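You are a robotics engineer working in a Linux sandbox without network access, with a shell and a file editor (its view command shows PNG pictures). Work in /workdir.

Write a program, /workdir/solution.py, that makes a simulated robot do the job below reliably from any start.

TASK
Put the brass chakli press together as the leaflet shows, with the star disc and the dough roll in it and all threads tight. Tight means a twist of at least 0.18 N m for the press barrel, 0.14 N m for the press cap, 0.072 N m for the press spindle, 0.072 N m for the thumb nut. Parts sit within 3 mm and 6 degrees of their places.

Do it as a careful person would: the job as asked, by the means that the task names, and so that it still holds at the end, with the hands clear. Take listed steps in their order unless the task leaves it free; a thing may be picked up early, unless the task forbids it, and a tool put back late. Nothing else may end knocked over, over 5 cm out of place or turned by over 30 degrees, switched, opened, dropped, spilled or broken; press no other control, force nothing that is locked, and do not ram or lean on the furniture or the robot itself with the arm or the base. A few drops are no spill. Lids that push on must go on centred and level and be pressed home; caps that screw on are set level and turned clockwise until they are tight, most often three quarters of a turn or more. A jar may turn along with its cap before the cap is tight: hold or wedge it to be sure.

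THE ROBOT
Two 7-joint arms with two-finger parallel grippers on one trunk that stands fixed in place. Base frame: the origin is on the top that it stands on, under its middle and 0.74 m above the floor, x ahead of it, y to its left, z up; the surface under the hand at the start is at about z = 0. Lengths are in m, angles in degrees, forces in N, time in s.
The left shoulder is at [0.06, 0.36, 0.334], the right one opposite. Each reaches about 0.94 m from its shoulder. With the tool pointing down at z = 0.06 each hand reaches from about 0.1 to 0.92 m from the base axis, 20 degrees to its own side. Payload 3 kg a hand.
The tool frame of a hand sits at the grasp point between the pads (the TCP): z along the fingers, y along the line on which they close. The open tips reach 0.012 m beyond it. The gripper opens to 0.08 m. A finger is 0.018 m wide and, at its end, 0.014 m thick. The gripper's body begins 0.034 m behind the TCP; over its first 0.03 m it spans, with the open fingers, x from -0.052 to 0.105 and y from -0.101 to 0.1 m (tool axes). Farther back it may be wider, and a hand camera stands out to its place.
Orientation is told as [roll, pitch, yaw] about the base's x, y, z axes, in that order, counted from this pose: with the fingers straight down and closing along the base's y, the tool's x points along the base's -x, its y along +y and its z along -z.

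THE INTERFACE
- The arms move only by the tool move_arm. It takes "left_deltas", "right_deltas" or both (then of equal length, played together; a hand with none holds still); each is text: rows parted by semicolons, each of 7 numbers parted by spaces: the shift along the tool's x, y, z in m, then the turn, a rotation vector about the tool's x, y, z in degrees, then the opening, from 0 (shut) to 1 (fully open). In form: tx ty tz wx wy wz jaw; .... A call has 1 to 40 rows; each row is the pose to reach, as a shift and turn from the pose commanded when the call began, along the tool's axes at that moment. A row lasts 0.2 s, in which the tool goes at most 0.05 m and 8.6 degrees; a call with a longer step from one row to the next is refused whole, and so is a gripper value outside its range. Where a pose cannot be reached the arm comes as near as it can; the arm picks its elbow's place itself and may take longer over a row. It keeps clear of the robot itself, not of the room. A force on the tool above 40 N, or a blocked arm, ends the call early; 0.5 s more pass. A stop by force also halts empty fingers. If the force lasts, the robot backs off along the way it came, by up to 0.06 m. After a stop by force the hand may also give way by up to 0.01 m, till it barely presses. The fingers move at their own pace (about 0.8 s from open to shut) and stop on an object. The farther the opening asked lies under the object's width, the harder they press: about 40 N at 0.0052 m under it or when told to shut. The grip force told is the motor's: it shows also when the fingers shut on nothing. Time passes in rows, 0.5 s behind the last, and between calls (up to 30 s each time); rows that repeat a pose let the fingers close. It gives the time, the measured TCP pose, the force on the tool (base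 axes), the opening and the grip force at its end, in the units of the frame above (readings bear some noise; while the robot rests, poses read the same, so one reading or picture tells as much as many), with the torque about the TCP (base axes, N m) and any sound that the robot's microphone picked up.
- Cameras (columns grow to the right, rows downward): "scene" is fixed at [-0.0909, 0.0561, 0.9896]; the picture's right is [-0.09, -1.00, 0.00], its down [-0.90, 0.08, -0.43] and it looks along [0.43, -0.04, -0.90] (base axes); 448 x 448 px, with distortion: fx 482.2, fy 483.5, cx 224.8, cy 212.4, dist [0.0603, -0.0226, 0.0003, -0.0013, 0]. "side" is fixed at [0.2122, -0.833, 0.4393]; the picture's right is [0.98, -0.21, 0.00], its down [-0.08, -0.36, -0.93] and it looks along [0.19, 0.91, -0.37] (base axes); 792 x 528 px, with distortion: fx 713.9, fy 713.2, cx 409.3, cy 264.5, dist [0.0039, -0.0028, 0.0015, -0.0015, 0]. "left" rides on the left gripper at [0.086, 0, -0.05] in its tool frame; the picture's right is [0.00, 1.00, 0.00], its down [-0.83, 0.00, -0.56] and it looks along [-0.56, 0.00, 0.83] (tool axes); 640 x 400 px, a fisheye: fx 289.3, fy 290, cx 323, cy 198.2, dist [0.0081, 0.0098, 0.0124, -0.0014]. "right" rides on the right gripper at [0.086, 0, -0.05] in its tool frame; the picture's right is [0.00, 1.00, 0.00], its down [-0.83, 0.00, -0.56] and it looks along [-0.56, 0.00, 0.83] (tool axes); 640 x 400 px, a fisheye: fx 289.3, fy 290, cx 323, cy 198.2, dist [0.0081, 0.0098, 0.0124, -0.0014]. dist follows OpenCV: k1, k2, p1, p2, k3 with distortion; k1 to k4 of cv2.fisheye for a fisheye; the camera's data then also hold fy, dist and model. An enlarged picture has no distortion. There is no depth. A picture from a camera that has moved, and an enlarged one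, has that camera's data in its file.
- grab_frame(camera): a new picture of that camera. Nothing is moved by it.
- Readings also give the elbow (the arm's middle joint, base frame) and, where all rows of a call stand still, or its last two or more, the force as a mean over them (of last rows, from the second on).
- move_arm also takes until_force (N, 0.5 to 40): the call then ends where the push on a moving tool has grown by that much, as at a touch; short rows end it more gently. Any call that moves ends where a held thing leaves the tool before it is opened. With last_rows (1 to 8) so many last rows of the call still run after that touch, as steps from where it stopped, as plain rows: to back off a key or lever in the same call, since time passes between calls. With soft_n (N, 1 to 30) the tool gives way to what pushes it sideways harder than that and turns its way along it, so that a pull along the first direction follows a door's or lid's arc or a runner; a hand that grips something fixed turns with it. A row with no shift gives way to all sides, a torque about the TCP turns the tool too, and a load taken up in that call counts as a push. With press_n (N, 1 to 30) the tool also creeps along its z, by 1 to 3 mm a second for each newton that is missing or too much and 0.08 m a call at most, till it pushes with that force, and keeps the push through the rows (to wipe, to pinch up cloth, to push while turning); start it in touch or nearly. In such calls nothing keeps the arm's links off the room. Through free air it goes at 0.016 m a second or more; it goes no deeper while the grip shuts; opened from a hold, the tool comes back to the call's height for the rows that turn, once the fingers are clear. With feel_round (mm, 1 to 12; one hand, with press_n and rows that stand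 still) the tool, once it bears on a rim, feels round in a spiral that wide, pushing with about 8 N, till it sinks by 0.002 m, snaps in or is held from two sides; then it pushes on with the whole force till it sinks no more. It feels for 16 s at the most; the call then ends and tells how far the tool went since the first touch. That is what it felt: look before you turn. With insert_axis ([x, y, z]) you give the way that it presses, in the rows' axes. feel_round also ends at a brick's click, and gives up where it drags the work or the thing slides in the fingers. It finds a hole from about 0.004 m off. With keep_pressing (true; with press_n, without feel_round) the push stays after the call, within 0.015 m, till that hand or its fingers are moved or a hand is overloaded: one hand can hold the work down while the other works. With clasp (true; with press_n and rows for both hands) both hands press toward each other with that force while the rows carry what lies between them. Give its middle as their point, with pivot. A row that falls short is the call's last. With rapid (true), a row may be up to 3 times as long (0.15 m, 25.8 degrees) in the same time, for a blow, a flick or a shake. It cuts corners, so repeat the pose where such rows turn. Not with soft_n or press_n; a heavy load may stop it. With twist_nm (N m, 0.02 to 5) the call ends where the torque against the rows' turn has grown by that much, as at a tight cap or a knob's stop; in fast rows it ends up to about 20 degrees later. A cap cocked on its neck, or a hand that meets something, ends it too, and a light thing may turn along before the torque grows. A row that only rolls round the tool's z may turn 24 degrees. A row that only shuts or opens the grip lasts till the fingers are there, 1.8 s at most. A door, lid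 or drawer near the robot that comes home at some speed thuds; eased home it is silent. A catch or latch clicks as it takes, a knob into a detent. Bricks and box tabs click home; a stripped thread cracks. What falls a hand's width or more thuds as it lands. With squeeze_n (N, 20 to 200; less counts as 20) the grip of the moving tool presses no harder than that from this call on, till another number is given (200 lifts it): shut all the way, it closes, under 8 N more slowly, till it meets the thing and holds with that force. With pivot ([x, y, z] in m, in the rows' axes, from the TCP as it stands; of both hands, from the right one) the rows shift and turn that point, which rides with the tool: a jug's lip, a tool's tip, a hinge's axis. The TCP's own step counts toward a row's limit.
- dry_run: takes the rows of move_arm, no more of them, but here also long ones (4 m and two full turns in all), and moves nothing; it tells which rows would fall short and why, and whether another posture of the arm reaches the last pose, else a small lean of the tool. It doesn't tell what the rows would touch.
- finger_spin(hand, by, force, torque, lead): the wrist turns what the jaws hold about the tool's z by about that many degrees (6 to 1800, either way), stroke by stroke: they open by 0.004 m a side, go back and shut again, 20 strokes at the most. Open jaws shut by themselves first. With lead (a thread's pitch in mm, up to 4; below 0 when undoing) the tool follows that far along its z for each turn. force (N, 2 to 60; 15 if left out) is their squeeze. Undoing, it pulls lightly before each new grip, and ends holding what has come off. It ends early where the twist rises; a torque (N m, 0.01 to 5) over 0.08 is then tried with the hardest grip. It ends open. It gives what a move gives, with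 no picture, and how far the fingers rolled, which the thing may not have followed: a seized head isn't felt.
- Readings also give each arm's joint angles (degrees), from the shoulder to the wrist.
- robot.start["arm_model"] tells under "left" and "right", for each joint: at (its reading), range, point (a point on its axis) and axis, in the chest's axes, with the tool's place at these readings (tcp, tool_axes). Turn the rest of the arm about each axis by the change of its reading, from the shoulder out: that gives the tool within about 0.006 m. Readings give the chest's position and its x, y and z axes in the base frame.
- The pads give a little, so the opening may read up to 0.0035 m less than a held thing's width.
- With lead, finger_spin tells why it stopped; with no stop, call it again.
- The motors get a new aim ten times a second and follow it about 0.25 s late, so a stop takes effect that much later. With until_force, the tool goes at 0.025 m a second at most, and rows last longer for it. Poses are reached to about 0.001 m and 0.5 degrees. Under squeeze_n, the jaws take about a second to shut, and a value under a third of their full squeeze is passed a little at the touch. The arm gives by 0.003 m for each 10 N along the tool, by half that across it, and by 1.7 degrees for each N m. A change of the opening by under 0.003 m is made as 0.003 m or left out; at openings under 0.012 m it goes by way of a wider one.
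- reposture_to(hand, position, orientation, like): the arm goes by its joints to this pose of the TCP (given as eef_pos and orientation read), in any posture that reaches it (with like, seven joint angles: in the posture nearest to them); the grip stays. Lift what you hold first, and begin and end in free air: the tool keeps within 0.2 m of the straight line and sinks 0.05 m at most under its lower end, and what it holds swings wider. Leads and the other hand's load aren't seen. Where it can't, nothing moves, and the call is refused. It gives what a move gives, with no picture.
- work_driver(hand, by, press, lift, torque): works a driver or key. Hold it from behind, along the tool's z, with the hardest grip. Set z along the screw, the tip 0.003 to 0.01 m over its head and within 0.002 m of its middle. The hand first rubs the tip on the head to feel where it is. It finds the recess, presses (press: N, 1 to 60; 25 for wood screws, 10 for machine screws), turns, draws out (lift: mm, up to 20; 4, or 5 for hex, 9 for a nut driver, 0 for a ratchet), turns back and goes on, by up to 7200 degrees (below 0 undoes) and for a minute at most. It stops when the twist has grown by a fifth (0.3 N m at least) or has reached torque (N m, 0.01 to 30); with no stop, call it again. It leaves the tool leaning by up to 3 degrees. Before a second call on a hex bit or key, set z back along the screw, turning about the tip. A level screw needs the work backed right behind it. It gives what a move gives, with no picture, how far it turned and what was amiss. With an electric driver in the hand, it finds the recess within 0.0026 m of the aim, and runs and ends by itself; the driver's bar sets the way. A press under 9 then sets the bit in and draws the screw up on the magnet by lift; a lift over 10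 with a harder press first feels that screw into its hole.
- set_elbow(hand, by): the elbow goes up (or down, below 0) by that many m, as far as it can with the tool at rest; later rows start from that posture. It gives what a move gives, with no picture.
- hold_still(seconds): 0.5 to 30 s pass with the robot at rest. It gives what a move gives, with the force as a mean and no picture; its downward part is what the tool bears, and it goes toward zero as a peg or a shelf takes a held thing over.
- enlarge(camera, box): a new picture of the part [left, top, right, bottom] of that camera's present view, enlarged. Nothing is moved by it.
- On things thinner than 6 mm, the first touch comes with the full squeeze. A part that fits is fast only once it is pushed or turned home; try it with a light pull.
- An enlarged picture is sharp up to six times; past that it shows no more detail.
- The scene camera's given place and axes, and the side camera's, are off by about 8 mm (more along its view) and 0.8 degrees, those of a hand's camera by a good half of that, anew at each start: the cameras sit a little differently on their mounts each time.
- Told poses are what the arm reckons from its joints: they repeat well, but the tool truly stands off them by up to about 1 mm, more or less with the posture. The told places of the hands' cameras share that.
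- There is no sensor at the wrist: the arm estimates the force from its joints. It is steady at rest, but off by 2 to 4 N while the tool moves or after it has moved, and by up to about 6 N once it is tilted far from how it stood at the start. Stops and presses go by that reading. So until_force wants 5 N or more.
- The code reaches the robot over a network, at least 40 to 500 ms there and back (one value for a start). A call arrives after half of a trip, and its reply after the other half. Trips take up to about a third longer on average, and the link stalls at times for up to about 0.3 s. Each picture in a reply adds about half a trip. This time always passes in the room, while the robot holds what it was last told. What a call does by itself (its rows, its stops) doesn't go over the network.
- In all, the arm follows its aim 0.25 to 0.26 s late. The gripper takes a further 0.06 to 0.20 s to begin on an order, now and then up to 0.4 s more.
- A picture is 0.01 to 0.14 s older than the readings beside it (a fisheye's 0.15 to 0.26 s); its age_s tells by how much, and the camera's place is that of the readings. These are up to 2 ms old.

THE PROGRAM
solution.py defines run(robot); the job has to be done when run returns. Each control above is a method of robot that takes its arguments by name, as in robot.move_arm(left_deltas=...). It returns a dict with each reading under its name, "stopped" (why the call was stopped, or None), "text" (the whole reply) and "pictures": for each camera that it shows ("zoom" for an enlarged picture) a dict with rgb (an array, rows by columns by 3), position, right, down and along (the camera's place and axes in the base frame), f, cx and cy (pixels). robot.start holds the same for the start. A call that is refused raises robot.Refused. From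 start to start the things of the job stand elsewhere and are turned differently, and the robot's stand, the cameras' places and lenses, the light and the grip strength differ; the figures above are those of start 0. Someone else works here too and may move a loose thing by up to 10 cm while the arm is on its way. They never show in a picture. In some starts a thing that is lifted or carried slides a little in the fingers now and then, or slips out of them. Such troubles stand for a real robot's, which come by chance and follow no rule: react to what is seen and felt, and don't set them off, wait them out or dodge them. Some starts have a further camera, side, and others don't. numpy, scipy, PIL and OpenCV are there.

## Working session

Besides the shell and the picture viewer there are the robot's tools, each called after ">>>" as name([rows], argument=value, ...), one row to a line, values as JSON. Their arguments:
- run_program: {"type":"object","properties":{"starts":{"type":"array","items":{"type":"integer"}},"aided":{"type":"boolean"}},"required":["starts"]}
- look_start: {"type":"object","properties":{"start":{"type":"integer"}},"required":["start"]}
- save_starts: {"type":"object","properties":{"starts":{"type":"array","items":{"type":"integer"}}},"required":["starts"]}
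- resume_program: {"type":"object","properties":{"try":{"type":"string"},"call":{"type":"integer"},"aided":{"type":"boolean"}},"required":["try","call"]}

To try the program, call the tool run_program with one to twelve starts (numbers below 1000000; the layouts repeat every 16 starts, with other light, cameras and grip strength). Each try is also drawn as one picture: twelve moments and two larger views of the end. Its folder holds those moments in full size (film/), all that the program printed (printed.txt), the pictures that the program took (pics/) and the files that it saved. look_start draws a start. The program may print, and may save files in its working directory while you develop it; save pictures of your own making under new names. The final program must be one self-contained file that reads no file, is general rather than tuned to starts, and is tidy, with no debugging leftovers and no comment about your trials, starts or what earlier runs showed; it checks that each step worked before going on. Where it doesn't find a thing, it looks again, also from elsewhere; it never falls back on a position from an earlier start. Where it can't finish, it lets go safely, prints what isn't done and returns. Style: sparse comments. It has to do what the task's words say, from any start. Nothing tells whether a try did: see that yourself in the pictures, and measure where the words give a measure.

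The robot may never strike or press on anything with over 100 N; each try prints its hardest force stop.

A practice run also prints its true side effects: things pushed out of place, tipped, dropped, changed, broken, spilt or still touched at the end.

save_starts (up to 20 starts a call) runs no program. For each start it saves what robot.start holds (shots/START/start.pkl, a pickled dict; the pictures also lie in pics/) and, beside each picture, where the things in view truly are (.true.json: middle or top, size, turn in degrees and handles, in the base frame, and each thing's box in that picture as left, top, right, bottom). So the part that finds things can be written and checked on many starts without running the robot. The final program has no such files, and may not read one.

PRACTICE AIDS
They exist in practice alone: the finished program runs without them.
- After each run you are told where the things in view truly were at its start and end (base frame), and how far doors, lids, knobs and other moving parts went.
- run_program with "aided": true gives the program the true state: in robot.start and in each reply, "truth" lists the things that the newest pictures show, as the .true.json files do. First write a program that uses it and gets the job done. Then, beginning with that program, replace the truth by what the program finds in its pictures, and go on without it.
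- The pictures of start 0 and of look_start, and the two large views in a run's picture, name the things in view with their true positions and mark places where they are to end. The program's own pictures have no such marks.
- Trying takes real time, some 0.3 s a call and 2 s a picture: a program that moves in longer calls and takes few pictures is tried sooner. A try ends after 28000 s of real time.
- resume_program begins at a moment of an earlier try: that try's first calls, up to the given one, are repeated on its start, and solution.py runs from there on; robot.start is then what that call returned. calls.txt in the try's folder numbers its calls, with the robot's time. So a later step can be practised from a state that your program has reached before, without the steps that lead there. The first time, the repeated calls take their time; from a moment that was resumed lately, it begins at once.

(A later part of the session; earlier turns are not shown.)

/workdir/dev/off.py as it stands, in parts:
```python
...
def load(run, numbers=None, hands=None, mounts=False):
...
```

```bash
cd /workdir && cat src/j_build.py; cat dev/dbg.py dev/full.py dev/mk.sh dev/sum.sh dev/lg.sh dev/offjob.py dev/off.py dev/ed.py
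```

```text
# ---------------------------------------------------------------- building the press

@dataclass
class Step:
    """One picture of the leaflet.

    seat and entry are the heights of the part's foot over the ring's, at home and where it first bears;
    a part with no entry falls into place. push presses a thread while it runs and while it is tightened.
    """
    shape: Shape
    seat: float
    entry: float = 0.0
    pitch: float = 0.0
    twist: float = 0.0
    push: tuple = ()


STEPS = (
    Step(DISC, 3 * MM),
    Step(BARREL, 5 * MM, 9 * MM, 2 * MM, 0.18, (20, 28)),
    Step(DOUGH, 5 * MM),
    Step(PISTON, 54.6 * MM),
    Step(CAP, 85 * MM, 89 * MM, 2 * MM, 0.14, (12, 28)),
    Step(SPINDLE, 88 * MM, 108 * MM, 5 * MM, 0.072, (8, 22)),
    Step(CRANK, 170 * MM, 182 * MM),
    Step(NUT, 182.6 * MM, 188.6 * MM, 1 * MM, 0.072, (6, 22)),
)
STROKE = 240
SURPLUS = 120
TIPS = 12.7 * MM
ATTEMPTS = 8
STILL = np.eye(4)


class Builder(Porter):
    """Puts the parts together."""

    def axis(self, height=0.0):
        return self.room.press[0].where[:3, 3] + (0, 0, height)

    def foot(self, thing):
        return thing.where[2, 3] - self.axis()[2]

    def holding(self, hand, height, yaw):
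        """The tool pose that holds the load upright on the axis of the press."""
        local = inverse(hand.load.where)
        return pose(self.axis(height)) @ turn(EZ, yaw - heading(local @ pose(axes=TOOL_DOWN))) @ local

    def lower(self, hand, height, force=6.0):
        return hand.creep(self.holding(hand, height, hand.yaw), force)

    def work_points(self, hand):
        press = self.press_top()
        return np.vstack([press.points[press.points[:, 2] > press.top - 0.04], hand.held.points])[::5]

    def aim(self, hand):
        """Brings the load over the press and measures both."""
        load = hand.load
        depth = load.points[:, 2].max() - LENS[2, 3]
        radius = norm(load.shape.points[:, :2][load.shape.points[:, 2] < 0.02]).max() if load.shape.turned else 0.012
        rise = np.clip(depth * ((LENS[0, 3] + 0.033) / (LENS[0, 3] - radius) - 1), 0.04, 0.11)
        height = self.press_top().shape.height + rise
        postures = self.room.circle(hand, [self.holding(hand, height, yaw) for yaw in range(0, 360, 20)], 120)
        if postures is None:
            raise Trouble(f"the {hand.name} hand cannot get over the press")
        views = self.views_from(hand, postures, lambda: self.work_points(hand), 0.012)
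        self.measure_load(hand, views)
        self.locate_press(views)

    def wind_for(self, hand, low, windings):
        """Rolls the wrist to the first of some windings at which the hand has room at a low pose."""
        tools = [low @ turn(EZ, winding - hand.winding) for winding in windings]
        near = self.room.tool_clearance(tools, hand.opening + 0.012, skip=[t.shape for t in self.room.press])
        if near.max() < 0.002:
            raise Trouble("there is no room for the hand over the press")
        self.room.travel(hand, hand.wound(windings[np.argmax(np.minimum(near, 0.01))]))

    def come_down(self, hand, step):
        """Lowers the load to just over the press, and looks whether both are still as they were."""
        press = self.press_top()
        windings = [-115] if step.entry else sorted(range(-120, 121, 15), key=lambda w: abs(w - hand.winding))
        height = press.shape.height + 5 * MM
        self.wind_for(hand, self.holding(hand, step.entry or height, hand.yaw), windings)
        if self.lower(hand, height + 3 * MM, 8.0):
            raise Trouble(f"the {step.shape.name} met something over the press")
        hand.rest()
        view = self.room.look(hand, np.vstack([press.points[::5], hand.held.points[::5]]), 0.008)
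        seen = fit(press, [view], FINE, (0.002, 0.05))
        if seen.quality < 0.25 or norm(seen.middle - press.middle) > 0.003:
            raise Trouble("the press is not where it was")
        self.measure_load(hand, [view])
        self.lower(hand, height - 2 * MM)

    def drop_in(self, hand, step):
        """Lets the part go with the fingertips just over the rim."""
        height = self.press_top().shape.height + TIPS - hand.load.where[2, 3]
        if self.lower(hand, height, 5.0) and self.foot(hand.held) > height + 4 * MM:
            raise Trouble(f"the {step.shape.name} does not go in")
        hand.release(0.008)

    def set_on(self, hand, step):
        """Sets the part on the start of its thread, feeling round for it if it lands on the rim."""
        limit = step.entry + 2.2 * MM
        self.lower(hand, step.entry - 4 * MM)
        if self.foot(hand.held) > limit:
            hand.rest()
            self.measure_load(hand, [self.room.look(hand, hand.held.points[::5], 0.008)])
        if self.foot(hand.held) > limit:
            hand.rows([STILL] * 3, press_n=8, feel_round=3)
        if self.foot(hand.held) > limit:
            raise Trouble(f"the {step.shape.name} does not find its thread")

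    def slip_on(self, hand, step):
        """Turns the crank under a light push till it finds the square, then rocks it home."""
        self.lower(hand, step.entry - 5 * MM, 5.0)
        for _ in range(9):
            if self.foot(hand.held) < step.entry - 3 * MM:
                break
            hand.strain([turn(EZ, a) for a in np.arange(0, 21, 2.5)], 5)
        else:
            raise Trouble("the crank does not find the square")
        for _ in range(5):
            before = self.foot(hand.held)
            hand.strain([turn(EZ, a) for a in (0, -1.5, -3, -4, -3, -1.5, 0, 1, 0, -1, -1)], 9)
            if self.foot(hand.held) > before - 0.4 * MM:
                break
        hand.release(0.012)

    def start_thread(self, hand, step):
        """The first stroke goes round the axis of the press, wherever the part sits in the fingers."""
        axis, tool = pose(self.axis()), hand.tool
        arc = [inverse(tool) @ axis @ turn(EZ, -a) @ inverse(axis) @ tool for a in range(8, STROKE + 1, 8)]
        hand.strain([STILL] * 2 + arc, step.push[0])
        part = hand.held
        hand.release(0.012)
        return part

    def tighten(self, hand, step, left):
        """Turns on in short steps; tells whether the twist showed that the thread is home and tight."""
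        twists = []
        for turned in range(30, STROKE + 1, 30):
            hand.strain([STILL, STILL, turn(EZ, 15), turn(EZ, 30)], step.push[1])
            twists.append(-hand.roll_torque)
            if turned > left + SURPLUS and len(twists) >= 6 and np.mean(twists[-6:]) > max(step.twist, 0.12):
                return True
        return False

    def screw(self, hand, step, foot, left):
        """Turns a part that stands on its thread, with about so many degrees left, until it is tight.

        The push holds the ring on the table against the twist. Once the thread is home the whole press
        slips round, at a twist that grows with the push and stays too low to strip anything.
        """
        grip = WORKING_GRIPS[step.shape][0]
        place, tight = self.axis(foot + grip.where[2, 3]), False
        while not tight:
            if left < -5 * STROKE:
                raise Trouble(f"the {step.shape.name} does not get tight")
            hand.roll(-STROKE / 2 - hand.winding, 22.0)
            hand.move(pointing_down(place, hand.yaw), pace=0.01)
            hand.grasp(grip.width)
            if left + SURPLUS > STROKE:
                hand.strain([STILL] * 2 + [turn(EZ, a) for a in range(20, STROKE + 1, 20)], step.push[0])
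            else:
                tight = self.tighten(hand, step, left)
            left -= STROKE
            place = np.maximum(hand.tool[:3, 3], (-np.inf, -np.inf, self.axis(step.seat)[2] + grip.where[2, 3]))
            hand.release(0.012)
        self.place_press(shift(*place[:2], self.axis()[2]) @ turn(EZ, heading(self.room.press[0].where)))

    def centre_disc(self, hand):
        """Nudges a disc that lies on the ring's rim into the ring, from all sides."""
        for windings in ((-105, 75, -90, 90), (-15, 0, 15), (-60, 120), (30, 45)):
            low = pointing_down(self.axis(RING.height + TIPS), hand.yaw)
            hand.jaws(FULL_GAP)
            self.wind_for(hand, low, windings)
            hand.creep(pointing_down(low[:3, 3], hand.yaw), 5.0)
            hand.jaws(0.049)
            hand.jaws(FULL_GAP)
            hand.step(shift(z=-0.08))

    def examine(self, hand, step):
        """Looks at the press from above; gives the part if it stands square on it, at whatever height."""
        shape, press = step.shape, self.press_top()
        self.forget(shape)
        part = Thing(shape, pose(self.axis(step.seat)))
        whole = Thing(stack([(press.shape, 0), (shape, step.seat)]), pose(self.axis()))
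        views = self.close_views(hand, whole, 0.012 if shape.turned else 0.04)
        if shape is DISC:
            star = find_star(views, self.axis())
            return None if star is None else Thing(DISC, pose(star - (0, 0, DISC.height / 2)))
        if shape in (DOUGH, PISTON):
            heights = part.top + np.arange(-12, 12.1, 0.5) * MM
            rim = rim_height(views, self.axis(press.shape.height), 0.0195 if shape is DOUGH else 0.0065, heights)
            return part.moved(shift(z=rim - part.top))
        starts = [part.moved(shift(z=z)).spun(a) for z in np.arange(0, step.entry - step.seat + 1 * MM, 4 * MM)
                  for a in range(0, 360, 360 if shape.turned else 20)]
        part = best_fit(fit(t, views, CLOSING_IN[2:], (0.003, (0.05, 0.05, 10)), 0.15 * MM) for t in starts)
        return part if part.quality > 0.35 and norm((part.where[:3, 3] - self.axis())[:2]) < 0.005 else None

    def put_on(self, step):
        """Fetches the part and works it into the press."""
        if self.busy.load is None:
            self.fetch(step.shape)
        hand = self.busy
        self.aim(hand)
        self.come_down(hand, step)
        if step.pitch:
            self.set_on(hand, step)
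            part = self.start_thread(hand, step)
            self.screw(hand, step, self.foot(part), 360 * (step.entry - step.seat) / step.pitch - STROKE)
        elif step.entry:
            self.slip_on(hand, step)
        else:
            self.drop_in(hand, step)

    def back_off(self, hand):
        """Draws the hand back from whatever it is at; it keeps only what it carries."""
        if hand.load is None:
            hand.release(0.012)
        if hand.tool[2, 3] < 0.26:
            way = shift(z=0.06) @ hand.tool if hand.load else hand.tool @ shift(z=-0.06)
            hand.move(way, pace=0.015)

    def at_home(self, step, part):
        return part is not None and abs(self.foot(part) - step.seat) < (6 if step.shape is DOUGH else 2.2) * MM

    def go_on_with(self, step):
        """Looks whether the part is on the press already, and finishes it there if it can."""
        hand = self.busy
        part = self.examine(hand, step)
        if part is not None and step.shape is DISC and not self.at_home(step, part):
            self.centre_disc(hand)
            return True
        if part is not None and step.pitch and self.foot(part) < step.entry + 1.5 * MM:
            grip = WORKING_GRIPS[step.shape][0]
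            self.place_press(shift(*part.where[:2, 3], self.axis()[2]) @ turn(EZ, heading(self.room.press[0].where)))
            low = pointing_down(self.axis(self.foot(part) + grip.where[2, 3]), hand.yaw)
            hand.jaws(grip.width + 0.012)
            self.wind_for(hand, low, [-115])
            if hand.creep(pointing_down(low[:3, 3], hand.yaw)):
                raise Trouble(f"the hand met something on its way to the {step.shape.name}")
            self.screw(hand, step, self.foot(part), 360 * max(0.0, self.foot(part) - step.seat) / step.pitch)
            return True
        return self.at_home(step, part)

    def recover(self, step):
        """Finds out afresh where things are; tells whether the part is now thought to be in place."""
        room, hand = self.room, self.busy
        self.back_off(hand)
        if hand.load is not None and room.setbacks % 2:
            self.search_press(self.survey(hand.other, out=0.05))
            self.busy = hand
            return False
        if hand.load is not None:
            self.put_away(hand)
            return False
        if norm(hand.tool[:2, 3] - self.axis()[:2]) < 0.05 and self.go_on_with(step):
            return True
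        views = self.survey(hand) + self.survey(hand.other)
        self.search_press(views)
        self.take_stock(views, LOOSE[LOOSE.index(step.shape):])
        return not any(t.shape is step.shape for t in room.things) and self.go_on_with(step)

    def complete(self, step):
        """Does one step of the leaflet, and makes sure of it."""
        room = self.room
        for room.setbacks in range(ATTEMPTS):
            try:
                if not (room.setbacks and self.recover(step)):
                    self.put_on(step)
                self.back_off(self.busy)
                part = self.examine(self.busy, step)
                if not self.at_home(step, part):
                    raise Trouble(f"the {step.shape.name} is not in its place")
                room.press.append(Thing(step.shape, pose(self.axis(step.seat))))
                self.place_press(pose(self.axis()) @ turn(EZ, heading(part.where)))
                return
            except Trouble as trouble:
                print(f"Setback: {trouble}.")
        raise Trouble(f"the {step.shape.name} could not be fitted")

    def begin(self):
        for self.room.setbacks in range(ATTEMPTS):
            try:
                return self.get_to_know()
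            except Trouble as trouble:
                print(f"Setback: {trouble}.")
        raise Trouble("the parts could not be found")

    def finish(self):
        """Puts down whatever is still held and takes both hands away."""
        for act in (self.back_off, self.put_away):
            for hand in self.hands:
                with contextlib.suppress(Trouble):
                    if hand.load is not None or act == self.back_off:
                        act(hand)
        for hand in (self.busy, self.busy.other):
            with contextlib.suppress(Trouble):
                self.room.drive(hand, PARKED)


def run(robot):
    builder, done = Builder(robot), 0
    try:
        builder.begin()
        for step in STEPS:
            builder.complete(step)
            done += 1
        print("The press is together and its threads are tight.")
    except Trouble as trouble:
        print(f"Stopped, as {trouble}. Not done: {', '.join(step.shape.name for step in STEPS[done:])}.")
    builder.finish()


# ---- development helpers (not part of the final program)
import pickle, time, os, sys
np.set_printoptions(precision=4, suppress=True, linewidth=220)
TRUTH = {}
CALLS = [0]
VIEWS = [0]
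_call = Hand.call
def _logged(self, control, **a):
    CALLS[0] += 1
    try:
        r = _call(self, control, **a)
    except Trouble as e:
        log('   #%d %s REFUSED %s' % (CALLS[0], control, e)); raise
    for t in r.get('truth', []): TRUTH[t['name']] = t
    if control not in ('enlarge', 'dry_run'):
        opts = {k: v for k, v in a.items() if not k.endswith('deltas') and k not in ('hand', 'position', 'orientation', 'like')}
        last = [v.split('; ') for k, v in a.items() if k.endswith('deltas')]
        last = '%d rows to %s' % (len(last[0]), ' '.join('%g' % round(float(x), 4 if i < 3 else 2) for i, x in enumerate(last[0][-1].split()))) if last else ''
        log('   #%d %s %s %s -> %s' % (CALLS[0], control, last, opts or '', state(self, r)), quiet=True)
    elif control == 'dry_run':
        log('   #%d dry_run %s' % (CALLS[0], r['text']), quiet=True)
    return r
Hand.call = _logged
_STD = ('eef_pos', 'orientation', 'contact_force', 'wrist_torque', 'finger_gap', 'grip_force', 'joint angles', 'elbow', 'mean force')
def state(h, r=None):
    L = h.readings; n = h.name
    extra = {k: v for k, v in (r or {}).items() if not k.endswith(_STD) and not k.startswith('chest') and 'joints allow' not in k and k not in ('time', 'text', 'truth', 'pictures', 'stopped')}
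    extra = {k: str(v)[:150] for k, v in extra.items() if not k.startswith(('head pan', 'stopped', 'stops so', 'taken'))}
    return '%s t%.1f p%s o%s F%s Tz%.2f gap%.4f g%.0f q%s %s %s' % (n[0], L['time'], L[n+'_eef_pos'], L[n+'_orientation'], L[n+'_contact_force'], h.roll_torque, h.gap, L[n+'_grip_force'], [round(a) for a in L[n+'_joint angles']], ('STOP ' + L['stopped'].replace('the commanded pose', 'cmd')[8:120]) if L['stopped'] else '', extra or '')
def log(*a, quiet=True):
    with open('log.txt', 'a') as f: print(*a, file=f)
    if not quiet: print(*a)
_look = Hand.look
def _saved_look(self, *a, **k):
    v = _look(self, *a, **k); VIEWS[0] += 1; v.number = VIEWS[0]
    pickle.dump(dict(rgb=cv2.imencode('.png', v.rgb)[1], f=v.f, centre=v.centre, hand=self.name, mount=self.mount, tool=v.tool, gap=v.gap, shades=v.shades, others=[(t.shape.name, t.where) for t in v.others], colours=self.colours, joints=self.joints, truth=dict(TRUTH), call=CALLS[0]), open('v%03d.pkl' % VIEWS[0], 'wb'))
    log('   #%d view %d' % (CALLS[0], VIEWS[0]))
    return v
Hand.look = _saved_look
def truth(name):
    return [t for n, t in TRUTH.items() if name in n and 'board' not in n and 'leaflet' not in n][0]
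def make_hands(robot):
    for t in robot.start.get('truth', []): TRUTH[t['name']] = t
    readings = dict(robot.start)
    L, R = Hand(robot, 'left', readings), Hand(robot, 'right', readings)
    L.other, R.other = R, L
    return L, R
def best_q(h, T):
    q, s = h.arm.postures([T]); i = s[0].argmin()
    return q[0, i] if np.isfinite(s[0, i]) else None
SHAPES = {s.name: s for s in (RING, DISC, SPARE, BARREL, DOUGH, PISTON, CAP, SPINDLE, CRANK, NUT, BOARD, HOLDER, PEDESTAL, LEAFLET)}
def desc(t):
    return '%-10s foot %s lean %.1f axis %s head %.1f q %.2f' % (t.shape.name, np.round(t.where[:3, 3]*1000, 1), lean(t.where), np.round(t.where[:3, 2], 3), heading(t.where), t.quality)
def _pack(t): return None if t is None else (t.shape.name, t.where.copy(), t.quality)
def _unpack(p): return None if p is None else Thing(SHAPES[p[0]], p[1], p[2])
def checkpoint(job, name):
    job.hands[0].rest(); r = job.room
    d = dict(call=CALLS[0], views=VIEWS[0], busy=job.busy and job.busy.name, leaflet=_pack(r.leaflet), truth=dict(TRUTH),
             lists={k: [_pack(t) for t in getattr(r, k)] for k in ('boards', 'stands', 'things', 'press')},
             extra={k: v for k, v in vars(job).items() if k not in ('hands', 'room', 'busy')},
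             hands=[dict(mount=h.mount, colours=h.colours, opening=h.opening, load=_pack(h.load), arm=vars(h.arm), lens=h.lens, picture_size=h.picture_size, side=h.side) for h in job.hands])
    pickle.dump(d, open('state_%s.pkl' % name, 'wb')); log('CHECKPOINT', name, 'call', CALLS[0], 't', job.hands[0].readings['time'])
def restore(robot, run, name):
    d = pickle.load(open('/workdir/runs/%s/state_%s.pkl' % (run, name), 'rb'))
    job = Builder.__new__(Builder); readings = dict(robot.start); job.hands = []
    for n, hd in zip(HANDS, d['hands']):
        h = Hand.__new__(Hand); vars(h).update(hd); h.sunk = 0.0; h.robot, h.name, h.readings, h.load = robot, n, readings, _unpack(hd['load'])
        arm = Kinematics.__new__(Kinematics); vars(arm).update(hd['arm']); arm.link_of, arm.centres, arm.radii = arm._link_balls(); h.arm = arm; job.hands.append(h)
    job.hands[0].other, job.hands[1].other = job.hands[::-1]
    job.room = Room(job.hands); job.room.leaflet = _unpack(d['leaflet']); vars(job).update(d['extra'])
    for k, v in d['lists'].items(): setattr(job.room, k, [_unpack(p) for p in v])
    job.busy = job.hands[HANDS.index(d['busy'])]; CALLS[0], VIEWS[0] = d['call'], d['views']; TRUTH.update(d['truth'])
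    return job
def _trace(cls, name):
    f = getattr(cls, name)
    def g(self, *a, **k):
        t0 = time.process_time(); log('>> %s %s' % (name, ' '.join(getattr(getattr(x, 'shape', None), 'name', '') or getattr(x, 'name', '') for x in a)))
        try: r = f(self, *a, **k)
        except Trouble as e: log('<< %s TROUBLE %s' % (name, e)); raise
        out = [x for x in (r if isinstance(r, tuple) else (r,)) if isinstance(x, (Thing, Pick))]
        if name == 'measure_load': out = [a[0].load]
        if name == 'take_stock': out = self.room.things
        log('<< %s %.1fs %s' % (name, time.process_time()-t0, ('\n      ' if len(out) > 2 else ' | ').join(desc(x) if isinstance(x, Thing) else 'pick %s cost %.1f around %d slant %d open %.0f' % (x.hand.name, x.cost, x.grip.around, x.grip.slant, x.opening*1000) for x in out)))
        return r
    setattr(cls, name, g)
for _c in (Scout, Porter, Builder):
    for _n in [n for n, f in vars(_c).items() if callable(f) and n not in ('__init__', 'known', 'note', 'forget', 'holding', 'press_top', 'place_press', 'views_from', 'close_views', 'axis', 'foot', 'work_points', 'lower')]: _trace(_c, _n)
_fit = fit
def fit(thing, views, *a, **k):
    r = _fit(thing, views, *a, **k)
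    if sys._getframe(1).f_code.co_name not in ('refit', 'find_furniture', 'locate_press', '<genexpr>', '<listcomp>'): log('      fit(%s) %s' % (sys._getframe(1).f_code.co_name, desc(r)))
    return r
def tell(h, *names):
    h.call('grab_frame', camera='scene') if 0 else h.look(h.tool[:3, 3] - (0, 0, 0.03), 0.07)
    for n in names:
        t = truth(n); log('  truth', {k: v for k, v in t.items() if k not in ('size', 'box')}, quiet=False)
def truths():
    out = []
    for n, t in TRUTH.items():
        if 'board' in n or 'leaflet' in n or 'tilt' not in t: continue
        out.append('%s %s t%s z%s' % (n.replace('press ', ''), [round(1000*x) for x in t['centre'][:2]], t['tilt'], [round(1000*x) for x in t['foot_top_z']]))
    return ' | '.join(out)
_complete, _begin, _recover = Builder.complete, Builder.begin, Builder.recover
def complete(self, step):
    _complete(self, step); checkpoint(self, step.shape.name.split()[0]); log('TRUTH', truths())
def begin(self):
    _begin(self); checkpoint(self, 'known'); log('TRUTH', truths())
def recover(self, step):
    log('TRUTH', truths()); return _recover(self, step)
Builder.complete, Builder.begin, Builder.recover = complete, begin, recover
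def resume(robot, run, name):
    builder = restore(robot, run, name)
    try:
        for step in STEPS[len(builder.room.press) - 1:]: builder.complete(step)
        print('The press is together')
    except Trouble as trouble: print('Stopped', trouble)
    builder.finish()
#!/bin/bash
cd /workdir; cat src/*.py dev/dbg.py "$@" > solution.py; python3 -m py_compile solution.py && date
#!/bin/bash
# sum.sh RUN... : one screen per run
for r in "$@"; do echo "== $r"; grep -h "TROUBLE\|CHECKPOINT\|<< examine\|STOP.*force on the tool.*above\|sound" /workdir/runs/$r/log.txt | sed 's/axis \[[^]]*\]//; s/  */ /g' | awk '/TROUBLE/{k=$0; sub(/^<< [a-z_]* /,"",k); if(k==last) next; last=k} !/TROUBLE/{last=""} {print}' | cut -c1-150; done
#!/bin/bash
# lg.sh RUN [from-pattern] : compact log
sed -n "/${2:-.}/,\$p" /workdir/runs/$1/log.txt | sed "s/{'head pan, tilt': [^]]*\]}\?//; s/hold_still  {'seconds': 0.5}/rest/; s/move_arm //" | grep -v "grab_frame\|^<< lower\|^>>\| rest -> \| view [0-9]*$" | cut -c1-${3:-200}
exec(open('/workdir/dev/off.py').read())
import os; os.chdir('/tmp')
exec(open('/workdir/dev/dbg.py').read().replace("def desc(t)","def desc_(t)"))
def offjob(run, name, **joints):
    robot=types.SimpleNamespace(start={}); job=restore(robot,run,name)
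    for h in job.hands: setq(h, np.array(joints.get(h.name,PARKED),float))
    return job
def setq(h,q):
    T=h.arm.forward(q)[0]; h.readings.update({h.name+'_joint angles':q,h.name+'_eef_pos':T[:3,3],h.name+'_orientation':Rotation.from_matrix(T[:3,:3]@TOOL_DOWN).as_euler('xyz',degrees=True),h.name+'_finger_gap':h.opening})
def views_of(run,job,nums):
    V,H=load(run,nums,hands={h.name:h for h in job.hands}); return V
def show(ims,cols=2,size=800): mont(ims,'/workdir/dev/v.png',cols,size,1.0)
# offline helpers: load the sources and saved views
import glob, pickle, time, sys, types
for _f in sorted(glob.glob('/workdir/src/*.py')): exec(compile(open(_f).read(), _f, 'exec'))
sys.path.insert(0, '/workdir/dev')
from mont import mont
np.set_printoptions(precision=4, suppress=True, linewidth=220)
SHAPES = {s.name: s for s in (RING, DISC, SPARE, BARREL, DOUGH, PISTON, CAP, SPINDLE, CRANK, NUT, BOARD, HOLDER, PEDESTAL, LEAFLET)}
class FakeHand:
    def __init__(s, name): s.name = name; s.mount = np.eye(4); s.bias = 0.0
def load(run, numbers=None, hands=None, mounts=False):
    hands = hands or {h: FakeHand(h) for h in HANDS}; out = []
    files = sorted(glob.glob(f'/workdir/runs/{run}/v[0-9]*.pkl')) if numbers is None else [f'/workdir/runs/{run}/v{n:03d}.pkl' for n in numbers]
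    for f in files:
        d = pickle.load(open(f, 'rb'))
        if mounts: hands[d['hand']].mount = d['mount']; hands[d['hand']].colours = d.get('colours')
        v = View(cv2.imdecode(d['rgb'], 1), d['f'], d['centre'], hands[d['hand']], d['tool'], d['gap'], d['shades'], [Thing(SHAPES[n], w) for n, w in d.get('others', [])])
        v.truth = d['truth']; v.joints = d['joints']; out.append(v)
    return out, hands
def tr(v, name):
    return [t for n, t in v.truth.items() if name in n and (('board' not in n and 'leaflet' not in n) or name in ('disc board', 'crank board', 'press leaflet'))][0]
def draw(v, things, edges=True, crop=None, scale=1, gain=1.4):
    im = cv2.resize(np.clip(v.rgb[:, :, ::-1]*gain, 0, 255).astype(np.uint8), None, fx=scale, fy=scale, interpolation=cv2.INTER_CUBIC)
    for t in things:
        X, px, n = outline(t.shape, t.where, v, v.camera, 200, masks(v, t.shape))
        if not len(X): continue
        for p in px: cv2.circle(im, tuple(np.int32(((p+0.5)*scale-0.5)*8)), 4, (255, 255, 0), -1, cv2.LINE_AA, 3)
        if edges:
            e, c = find_edges(v, 'crank' if t.shape is CRANK else t.shape.tint, px, n, 6)
            for p, k in zip(px+e[:, None]*n, c):
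                if k > 0.2: cv2.circle(im, tuple(np.int32(((p+0.5)*scale-0.5)*8)), 4, (255, 0, 255), -1, cv2.LINE_AA, 3)
    return im
def add_columns(V):
    col = np.array([(0.06, y, z, 0.078) for y in (0.36, -0.36) for z in np.arange(0, 0.36, 0.04)])
    for v in V: v.shades = np.vstack([v.shades, col])
def desc(t):
    return '%-10s mid %s lean %.1f axis %s head %.1f q %.2f' % (t.shape.name, np.round(t.middle*1000, 1), lean(t.where), np.round(t.where[:3, 2], 3), heading(t.where), t.quality)
def sub(f, a, b, n=1):
    f='/workdir/'+f; s=open(f).read(); assert a in s, (f,a); open(f,'w').write(s.replace(a,b,n))
def cut(f, a, b, new):
    f='/workdir/'+f; s=open(f).read(); i=s.index(a); j=s.index(b,i) if b else len(s); open(f,'w').write(s[:i]+new+s[j:])
```

```bash
cd /workdir && dev/lg.sh 029_start0 "CHECKPOINT dough" 260 | head -40; echo; dev/lg.sh 029_start1 "CHECKPOINT dough" 260 | head -20
```

```text
CHECKPOINT dough call 309 t 528.5
TRUTH ring [286, 55] t0 z[0, 14] | star disc [286, 56] t0 z[3, 5] | dough roll [288, 54] t0 z[5, 55] | piston [161, 252] t0 z[8, 41] | crank [167, -167] t0 z[8, 51] | barrel [286, 55] t0 z[5, 95] | cap [335, -295] t11 z[-2, 39] | spindle [286, -245] t0 z[8, 11
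<< plan_pick 0.1s piston     foot [160.1 252.2   8. ] lean 0.5 axis [0.008 0.    1.   ] head -0.0 q 0.95 | pick right cost 2.0 around 135 slant 0 open 30
   #310 1 rows to 0 0 0 0 0 0 1  -> r t529.7 p[0.287, 0.0548, 0.165] o[-0.1, -0.1, -20.1] F[-0.4, -1.3, 0.9] Tz-0.05 gap0.0800 g0 q[40, 4, 21, 142, -3, 34, 83]  
   #311 reposture_to   -> r t533.8 p[0.1931, 0.2365, 0.227] o[5.1, -0.1, 124.0] F[1.0, -1.9, -3.1] Tz0.15 gap0.0800 g0 q[53, 21, 25, 108, -6, 57, -43]  
   #314 reposture_to   -> r t539.7 p[0.202, 0.24, 0.1388] o[-19.5, 0.1, -98.6] F[1.1, -1.9, -0.2] Tz0.14 gap0.0800 g0 q[32, 37, 44, 110, -8, 45, -185]  
      fit(inspect) piston     foot [161.3 251.9   9.4] lean 0.0 axis [0. 0. 1.] head -0.0 q 0.99
<< inspect 0.4s piston     foot [161.3 251.9   9.4] lean 0.0 axis [0. 0. 1.] head -0.0 q 0.99
<< plan_pick 0.1s piston     foot [161.3 251.9   9.4] lean 0.0 axis [0. 0. 1.] head -0.0 q 0.99 | pick right cost 2.1 around 135 slant 0 open 30
   #317 1 rows to 0 0 0 0 0 0 0.38  -> r t542.8 p[0.202, 0.24, 0.1389] o[-19.5, 0.1, -98.6] F[1.2, -1.9, -0.1] Tz0.14 gap0.0304 g0 q[32, 37, 44, 110, -8, 45, -185]  
   #318 reposture_to   -> r t545.5 p[0.2995, 0.2454, 0.2999] o[-0.2, 0.2, -173.0] F[-0.6, -0.9, -0.8] Tz0.13 gap0.0304 g0 q[55, 20, 15, 97, -6, 63, -115]  
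   #319 reposture_to REFUSED reposture_to was refused: it found no way there; nothing moved
<< pick_up TROUBLE reposture_to was refused: it found no way there; nothing moved
<< fetch TROUBLE reposture_to was refused: it found no way there; nothing moved
<< put_on TROUBLE reposture_to was refused: it found no way there; nothing moved
TRUTH ring [286, 55] t0 z[0, 14] | star disc [286, 56] t0 z[3, 5] | dough roll [288, 54] t0 z[5, 55] | piston [161, 252] t0 z[8, 41] | crank [167, -167] t0 z[8, 51] | barrel [286, 55] t0 z[5, 95] | cap [335, -295] t11 z[-2, 39] | spindle [286, -245] t0 z[8, 11
   #320 1 rows to 0 0 0 0 0 0 0.53  -> r t546.8 p[0.2994, 0.2454, 0.2996] o[-0.1, 0.2, -172.9] F[-0.5, -0.9, -0.9] Tz0.15 gap0.0424 g0 q[55, 20, 15, 97, -6, 63, -115]  
<< back_off 0.0s 
   #321 reposture_to   -> r t549.5 p[0.358, -0.3478, 0.3934] o[15.4, 3.8, 64.8] F[-1.4, -0.9, -0.2] Tz0.09 gap0.0424 g0 q[6, -37, -4, 142, 1, 90, -62]  
   #324 reposture_to   -> r t553.5 p[0.4099, -0.1858, 0.3877] o[12.0, 4.2, 152.7] F[2.1, -2.2, -0.9] Tz0.09 gap0.0424 g0 q[21, -25, 9, 135, -6, 78, -122]  
   #327 reposture_to   -> r t556.8 p[0.2505, -0.0902, 0.3841] o[20.3, 11.5, -143.4] F[-0.1, -2.2, 1.9] Tz0.00 gap0.0424 g0 q[46, -45, 18, 152, -11, 70, -152]  
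<< survey 0.2s 
   #330 reposture_to   -> r t561.9 p[0.2609, -0.2872, 0.6721] o[-0.1, -0.1, 65.1] F[-1.0, 0.1, -0.4] Tz0.13 gap0.0424 g0 q[20, -45, 0, 105, 0, 120, -45]  
   #331 reposture_to   -> l t563.9 p[0.3501, 0.3483, 0.396] o[-14.6, 3.3, -64.2] F[0.1, -0.3, 1.0] Tz-0.32 gap0.0732 g0 q[5, -39, -4, 143, 1, 90, -62]  
   #334 reposture_to   -> l t567.9 p[0.4206, 0.1779, 0.3959] o[-13.4, 4.1, -153.0] F[1.6, 0.9, 2.0] Tz-0.25 gap0.0732 g0 q[20, -22, 10, 131, -7, 80, -122]  
   #337 reposture_to   -> l t571.2 p[0.2496, 0.0845, 0.3765] o[-21.1, 11.2, 143.6] F[0.5, -0.9, -0.6] Tz-0.20 gap0.0732 g0 q[45, -43, 19, 152, -11, 69, -151]  
<< survey 0.2s 
<< locate_press 0.3s press      foot [286.4  55.7  -1.3] lean 0.0 axis [-0.  0.  1.] head 0.9 q 0.77
<< search_press 0.6s 
<< take_stock 8.9s spare disc foot [315.1 175.6  22.5] lean 0.4 axis [0.006 0.004 1.   ] head -0.0 q 1.00
      piston     foot [159.8 252.3   7.5] lean 0.4 axis [0.005 0.005 1.   ] head -0.0 q 0.99
      spare disc foot [314.8 315.8  22.4] lean 1.1 axis [0.    0.019 1.   ] head -0.0 q 0.99
      crank      foot [ 145.3 -145.7    7.4] lean 2.1 axis [-0.025 -0.026  0.999] head -44.9 q 0.79
      cap        foot [ 333.1 -293.3    4.2] lean 10.0 axis [ 0.137 -0.106  0.985] head 0.9 q 0.70
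      spindle    foot [ 286.3 -245.7    7.4] lean 0.2 axis [ 0.003 -0.002  1.   ] head 0.0 q 0.63
      thumb nut  foot [ 270.1 -287.2   24. ] lean 163.0 axis [-0.112  0.27  -0.956] head 112.5 q 0.75
<< recover 10.0s 
<< plan_pick 0.1s piston     foot [159.8 252.3   7.5] lean 0.4 axis [0.005 0.005 1.   ] head -0.0 q 0.99 | pick right cost 3.1 around 135 slant 0 open 30
   #340 1 rows to 0 0 0 0 0 0 1  -> r t583.8 p[0.2613, -0.2867, 0.6718] o[-0.1, 0.0, 65.2] F[-0.6, 0.2, -0.3] Tz0.00 gap0.0800 g0 q[20, -45, 0, 105, 0, 120, -45]  
   #341 reposture_to   -> l t587.4 p[0.2611, 0.2869, 0.6719] o[0.0, 0.2, -64.7] F[1.7, -1.4, 0.8] Tz-0.15 gap0.0732 g0 q[20, -45, 0, 105, 0, 120, -45]  

CHECKPOINT dough call 253 t 378.8
TRUTH ring [288, 131] t0 z[0, 14] | star disc [287, 130] t0 z[3, 5] | dough roll [287, 129] t0 z[5, 55] | piston [290, 432] t0 z[8, 41] | crank [227, -101] t0 z[8, 51] | barrel [288, 131] t0 z[5, 95] | cap [238, 6] t0 z[8, 35] | spindle [360, -150] t0 z[8, 110
<< plan_pick 2.9s piston     foot [290.7 432.    8.9] lean 0.6 axis [ 0.003 -0.01   1.   ] head 0.0 q 0.95 | pick right cost 1.9 around 90 slant -10 open 30
   #254 1 rows to 0 0 0 0 0 0 1  -> r t382.9 p[0.2883, 0.1305, 0.1651] o[0.0, -0.2, 20.1] F[-0.1, 0.7, -1.5] Tz0.05 gap0.0800 g0 q[52, 13, 13, 129, -5, 38, 48]  
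   #255 reposture_to   -> r t385.3 p[0.2855, 0.3657, 0.2203] o[18.0, 6.5, 2.1] F[-0.2, 0.1, -1.9] Tz0.04 gap0.0800 g0 q[59, 38, 15, 86, 5, 43, 66]  
   #258 reposture_to   -> r t391.2 p[0.296, 0.3655, 0.2203] o[-17.9, 6.5, 177.8] F[-1.1, 0.8, -1.4] Tz0.16 gap0.0800 g0 q[58, 37, 17, 89, -18, 37, -96]  
      fit(inspect) piston     foot [289.6 431.8   8.9] lean 0.0 axis [ 0. -0.  1.] head -2.2 q 1.00
<< inspect 0.5s piston     foot [289.6 431.8   8.9] lean 0.0 axis [ 0. -0.  1.] head 0.0 q 1.00
<< plan_pick TROUBLE the piston cannot be taken where it lies
<< fetch TROUBLE the piston cannot be taken where it lies
<< put_on TROUBLE the piston cannot be taken where it lies
TRUTH ring [288, 131] t0 z[0, 14] | star disc [287, 130] t0 z[3, 5] | dough roll [287, 129] t0 z[5, 55] | piston [290, 432] t0 z[8, 41] | crank [227, -101] t0 z[8, 51] | barrel [288, 131] t0 z[5, 95] | cap [238, 6] t0 z[8, 35] | spindle [360, -150] t0 z[8, 110
   #261 1 rows to 0 0 0 0 0 0 1  -> r t395.9 p[0.296, 0.3655, 0.2203] o[-18.0, 6.4, 177.8] F[-0.9, 0.9, -1.3] Tz0.15 gap0.0800 g0 q[58, 37, 17, 89, -18, 37, -96]  
   #262 5 rows to -0 0 -0.06 0 0 0 1  -> r t397.4 p[0.2888, 0.3468, 0.2768] o[-18.1, 6.5, 177.8] F[-1.4, -1.5, -3.0] Tz0.09 gap0.0800 g0 q[56, 30, 19, 93, -16, 40, -97]  
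<< back_off 0.0s 
   #263 reposture_to   -> r t400.0 p[0.4927, -0.0408, 0.3617] o[-1.7, 6.6, 120.8] F[-1.0, -0.4, -0.1] Tz0.09 gap0.0800 g0 q[34, -3, 5, 118, -7, 64, -79]  
   #264 reposture_to   -> r t401.7 p[0.3583, -0.3432, 0.3783] o[15.5, 3.2, 64.9] F[0.3, 1.7, -1.5] Tz-0.03 gap0.0800 g0 q[6, -37, -4, 144, 2, 88, -62]  
   #267 reposture_to   -> r t405.9 p[0.4151, -0.1889, 0.3888] o[11.9, 3.5, 152.5] F[-2.9, 1.5, -0.5] Tz0.02 gap0.0800 g0 q[21, -24, 8, 134, -6, 78, -122]  
   #270 reposture_to   -> r t413.1 p[0.3246, -0.1099, 0.3761] o[-11.1, 2.8, -62.7] F[0.4, 0.7, -1.6] Tz-0.08 gap0.0800 g0 q[20, -29, 18, 138, 13, 81, 94]  
<< survey 0.2s 
```

```bash
cd /workdir && grep -n "#19[0-9] \|#20[0-9] " runs/029_start0/log.txt | sed "s/{'head pan, tilt': [^]]*\]}\?//; s/move_arm //" | cut -c1-260; ls runs/029_start0 | head -30; ls runs/029_start0/film
```

```text
317:   #190 4 rows to 0 0 0 0 0 30 0 {'press_n': 28, 'soft_n': 2} -> l t324.4 p[0.2351, 0.0293, 0.0827] o[-0.1, 0.1, -81.0] F[-0.1, 0.3, 28.7] Tz-0.42 gap0.0496 g40 q[11, 8, 46, 160, -21, 16, -4]  
318:   #191 4 rows to 0 0 0 0 0 30 0 {'press_n': 28, 'soft_n': 2} -> l t326.0 p[0.2345, 0.0295, 0.0825] o[-0.3, 0.1, -111.1] F[2.4, -2.5, 20.6] Tz-0.21 gap0.0496 g40 q[5, 9, 51, 159, -26, 17, -30]  
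319:   #192 4 rows to 0 0 0 0 0 30 0 {'press_n': 28, 'soft_n': 2} -> l t327.5 p[0.2348, 0.0299, 0.082] o[-0.2, -0.2, -141.2] F[2.5, -3.0, 15.2] Tz-0.36 gap0.0496 g40 q[-2, 11, 56, 159, -32, 18, -56]  
320:   #193 4 rows to 0 0 0 0 0 30 0 {'press_n': 28, 'soft_n': 2} -> l t329.0 p[0.2342, 0.031, 0.0813] o[-0.1, -0.4, -171.1] F[-0.6, 1.3, 20.9] Tz-0.16 gap0.0496 g40 q[-8, 14, 61, 158, -39, 19, -81]  
321:   #194 4 rows to 0 0 0 0 0 30 0 {'press_n': 28, 'soft_n': 2} -> l t330.6 p[0.2331, 0.0319, 0.081] o[0.1, -0.6, 158.9] F[-0.2, -0.1, 21.4] Tz-0.47 gap0.0496 g40 q[-14, 18, 65, 158, -47, 22, -106]  
323:   #195 1 rows to 0 0 0 0 0 0 0.77  -> l t332.1 p[0.2329, 0.032, 0.081] o[0.1, -0.5, 158.9] F[0.0, -0.6, 0.5] Tz-0.19 gap0.0616 g0 q[-14, 18, 65, 158, -47, 22, -106]  
324:   #196 1 rows to 0 0 -0.0122 0 0 0 0.77  -> l t333.2 p[0.2331, 0.0334, 0.0878] o[-0.2, -1.1, 158.5] F[-0.4, 1.0, 0.7] Tz-0.10 gap0.0616 g0 q[-18, 17, 70, 158, -43, 23, -109]  
328:   #197 1 rows to 0 0 0 0 0 0 0.92  -> l t334.3 p[0.233, 0.0332, 0.0877] o[-0.2, -0.9, 158.6] F[-0.4, 1.3, 0.8] Tz-0.11 gap0.0736 g0 q[-18, 17, 70, 158, -44, 23, -109]  
329:   #198 4 rows to -0 0 -0.06 0 0 0 0.92  -> l t335.8 p[0.2334, 0.0335, 0.148] o[-0.2, -0.9, 158.6] F[-0.5, 0.9, -1.0] Tz-0.16 gap0.0736 g0 q[-51, 24, 105, 159, -41, 36, -111]  
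332:   #199 reposture_to   -> l t338.2 p[0.2158, 0.08, 0.0823] o[-15.2, 0.3, -161.4] F[0.9, -0.1, 0.1] Tz-0.07 gap0.0736 g0 q[-4, 5, 63, 160, -15, 34, -88]  
333:   #200 reposture_to   -> l t340.4 p[0.2326, 0.032, 0.1648] o[0.1, -0.1, -119.9] F[0.9, -0.9, 1.1] Tz-0.19 gap0.0736 g0 q[42, -13, 22, 161, 9, 31, -64]  
334:   #201 hold_still  {'seconds': 0.5} -> l t341.7 p[0.2326, 0.0321, 0.1646] o[0.0, -0.1, -120.0] F[0.9, -1.0, 1.1] Tz-0.20 gap0.0736 g0 q[42, -13, 22, 161, 9, 31, -64]  
335:   #202 view 44
336:   #203 reposture_to   -> l t345.3 p[0.2326, 0.0317, 0.1648] o[0.1, 0.1, 139.8] F[0.2, 0.1, 0.0] Tz-0.34 gap0.0736 g0 q[56, -12, 7, 161, 3, 31, -160]  
337:   #204 hold_still  {'seconds': 0.5} -> l t346.5 p[0.2327, 0.0317, 0.1649] o[0.1, 0.1, 139.9] F[0.1, 0.2, 0.0] Tz-0.34 gap0.0736 g0 q[56, -12, 7, 161, 3, 31, -160]  
338:   #205 view 45
345:   #206 1 rows to 0 0 0 0 0 0 1  -> l t348.1 p[0.2327, 0.0317, 0.1649] o[0.1, 0.1, 139.9] F[0.2, 0.2, 0.0] Tz-0.33 gap0.0796 g0 q[56, -12, 7, 161, 3, 31, -160]  
346:   #207 4 rows to -0 -0 -0.06 0 0 0 1  -> l t349.6 p[0.2325, 0.0322, 0.2252] o[0.1, 0.1, 139.9] F[0.8, -1.1, 0.4] Tz-0.25 gap0.0796 g0 q[56, -22, 6, 159, 4, 43, -160]  
350:   #208 reposture_to   -> l t353.0 p[0.233, 0.032, 0.1652] o[-0.2, 0.1, -120.0] F[1.2, -0.6, 2.2] Tz-0.39 gap0.0796 g0 q[46, -12, 18, 161, 7, 31, -63]  
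351:   #209 hold_still  {'seconds': 0.5} -> l t354.2 p[0.2331, 0.032, 0.1654] o[-0.2, 0.1, -120.1] F[1.2, -0.6, 2.1] Tz-0.39 gap0.0796 g0 q[46, -12, 18, 161, 7, 31, -63]  
calls.txt
film
film.png
log.txt
pics
printed.txt
solution.py
state_barrel.pkl
state_dough.pkl
state_known.pkl
state_star.pkl
v001.pkl
v002.pkl
v003.pkl
v004.pkl
v005.pkl
v006.pkl
v007.pkl
v008.pkl
v009.pkl
v010.pkl
v011.pkl
v012.pkl
v013.pkl
v014.pkl
v015.pkl
v016.pkl
v017.pkl
v018.pkl
v019.pkl
00_0s.png
01_39s.png
02_75s.png
03_116s.png
04_164s.png
05_228s.png
06_329s.png
07_454s.png
08_630s.png
09_746s.png
10_878s.png
11_982s.png
```

```bash
cd /workdir && ls runs/*/state_known.pkl; ls runs | tr '\n' ' '; python3 -c "
import json
for t in json.load(open('shots/1/pics/000_scene.true.json')) if 0 else []: print(t)
"; ls shots/1 shots/1/pics; head -c 1800 shots/1/pics/*scene.true.json; cat dev/t16.py dev/t17.py
```

```text
runs/007_start12/state_known.pkl
runs/008_start12/state_known.pkl
runs/008_start9/state_known.pkl
runs/009_start12/state_known.pkl
runs/028_start0/state_known.pkl
runs/028_start1/state_known.pkl
runs/028_start2/state_known.pkl
runs/028_start3/state_known.pkl
runs/029_start0/state_known.pkl
runs/029_start1/state_known.pkl
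002_start4 003_start4 004_start12 005_start0 005_start1 005_start5 005_start8 006_start0 006_start1 006_start12 006_start5 006_start8 006_start9 007_start12 008_start12 008_start9 009_start12 010_start12 011_start12 012_start12 013_start12 014_start12 015_start12 016_start12 017_start12 018_start12 019_start12 020_start12 021_start12 022_start12 023_start12 024_start12 025_start12 026_start12 027_start12 028_start0 028_start1 028_start2 028_start3 029_start0 029_start1 shots/1:
pics
start.pkl

shots/1/pics:
000_left.json
000_left.png
000_left.true.json
000_right.json
000_right.png
000_right.true.json
000_scene.json
000_scene.png
000_scene.true.json
000_side.json
000_side.png
000_side.true.json
{"time_s": 0.0, "things": [{"name": "press ring", "centre": [0.285, 0.13, 0.007], "size": [0.058, 0.058, 0.014], "yaw": -90.0, "tilt": 0, "foot_top_z": [0.0, 0.014], "box": [221, 196, 234, 209]}, {"name": "star disc", "centre": [0.365, 0.345, 0.023], "size": [0.048, 0.048, 0.002], "yaw": -90.0, "tilt": 0, "foot_top_z": [0.022, 0.024], "box": [182, 168, 192, 178]}, {"name": "dough roll", "centre": [0.249, 0.357, 0.033], "size": [0.041, 0.041, 0.05], "yaw": -167.0, "tilt": 0, "foot_top_z": [0.008, 0.058], "box": [169, 187, 180, 199]}, {"name": "press piston", "centre": [0.29, 0.432, 0.025], "size": [0.043, 0.043, 0.033], "yaw": 76.0, "tilt": 0, "foot_top_z": [0.008, 0.041], "box": [159, 178, 168, 187]}, {"name": "press crank", "centre": [0.227, -0.101, 0.03], "size": [0.077, 0.019, 0.043], "yaw": 18.0, "tilt": 0, "foot_top_z": [0.008, 0.051], "box": [273, 218, 279, 239]}, {"name": "press barrel", "centre": [0.338, -0.219, 0.03], "size": [0.05, 0.05, 0.09], "yaw": -123.0, "tilt": 84, "foot_top_z": [-0.01, 0.07], "box": [298, 202, 323, 222]}, {"name": "press cap", "centre": [0.238, 0.006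, 0.022], "size": [0.058, 0.058, 0.027], "yaw": -133.0, "tilt": 0, "foot_top_z": [0.008, 0.035], "box": [245, 212, 259, 226]}, {"name": "press spindle", "centre": [0.36, -0.15, 0.059], "size": [0.018, 0.018, 0.102], "yaw": 90.0, "tilt": 0, "foot_top_z": [0.008, 0.11], "box": [294, 194, 301, 203]}, {"name": "thumb nut", "centre": [0.282, -0.212, 0.009], "size": [0.023, 0.023, 0.017], "yaw": 71.0, "tilt": 0, "foot_top_z": [0.0, 0.017], "box": [301, 222, 308, 228]}, {"name": "chakli press leaflet", "centre": [0.552, 0.065, 0.133], "size": [0.42, 0.193, 0.265], "yaw": -88.0, "tilt": 0, "foot_top_z": [0.0, 0.265], "box": [209, 94, 319, 186]}, {"name": "sieve disc", "centre": [0.365, 0.275, 0.023]exec(open('/workdir/dev/off.py').read())
V,H=load('023_start12',mounts=True)
for v in V: v.others=[]
HEAD=Shape("spindle",[lathe((9,70),(9,82),sides=36),slab(oblong(3.5,3.5),82,93.3,0.5),lathe((3,93.5),(3,100.6),(2,102),sides=24)],(0,0,88),turned=False,members=[SPINDLE])
for vs in (V[:2],V[:1],V[1:2]):
  for yaw in (0,22,45,67):
    t=fit(Thing(HEAD,shift(0.285,0.028,0.0876)@turn(EZ,yaw)),vs,FINE[2:],((0.002,0.002,0.001),(0.05,0.05,20)),0.15*MM); print(len(vs),yaw,desc(t),t.where[:3,3])
t=fit(Thing(HEAD,shift(0.285,0.028,0.0876)@turn(EZ,45)),V[:2],FINE[2:],((0.002,0.002,0.001),(0.05,0.05,20)),0.15*MM)
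c=fit(Thing(CRANK,shift(0.375,-0.2088,0.008)@turn(EZ,25)),V[2:],FINE,((0.002,0.002,0.0001),(0.05,0.05,20)),0.15*MM); print(desc(c))
mont([draw(v,[t]) for v in V[:2]]+[draw(v,[c]) for v in V[2:4]],'/workdir/dev/v.png',2,800,1.0)
exec(open('/workdir/dev/off.py').read())
V,H=load('023_start12',mounts=True)
for v in V: v.others=[]
for dx in (0,0.0003,-0.0003):
  for dz in (0,0.0005,-0.0005):
    s=Thing(SPINDLE,shift(0.2856+dx,0.0285,0.0881+dz))
    print(dx,dz,[square_heading(s,vs) for vs in (V[:2],V[:1],V[1:2])])
c=fit(Thing(CRANK,shift(0.375,-0.2088,0.008)@turn(EZ,25)),V[2:],FINE,((0.002,0.002,0.0001),(0.05,0.05,20)),0.15*MM)
W=c.where
def best(f,vals):
    s=[sum(contrast(v,*[apply(W,np.array(p)*MM) for p in f(x)]).sum() for v in V[2:]) for x in vals]; return round(vals[int(np.argmax(s))],2), round(max(s),2)
for x0,x1 in ((11,18),(18,26),(26,36),(36,46)):
    print('arm',x0,x1,[best(lambda w:([(x0,s*w,8)],[(x1,s*(w-0.04*(x1-x0)),8)]),np.arange(7,12.5,0.1)) for s in (-1,1)])
for z in (12,12.5,13):
  print('hole',z,[best(lambda w:([(s*w,-3,z)],[(s*w,3,z)]),np.arange(3,6,0.05)) for s in (-1,1)],[best(lambda w:([(-3,s*w,z)],[(3,s*w,z)]),np.arange(3,6,0.05)) for s in (-1,1)])
print('end',best(lambda w:([(-w,-3,8)],[(-w,3,8)]),np.arange(8,12,0.1)),best(lambda w:([(-w,-3,0)],[(-w,3,0)]),np.arange(8,12,0.1)))
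for z in (8,11,11.5,12,12.5,13,13.5): print('ring',z,best(lambda r:(ring_of(24,r,z),np.roll(ring_of(24,r,z),1,0)),np.arange(7.5,11.5,0.1)))
```

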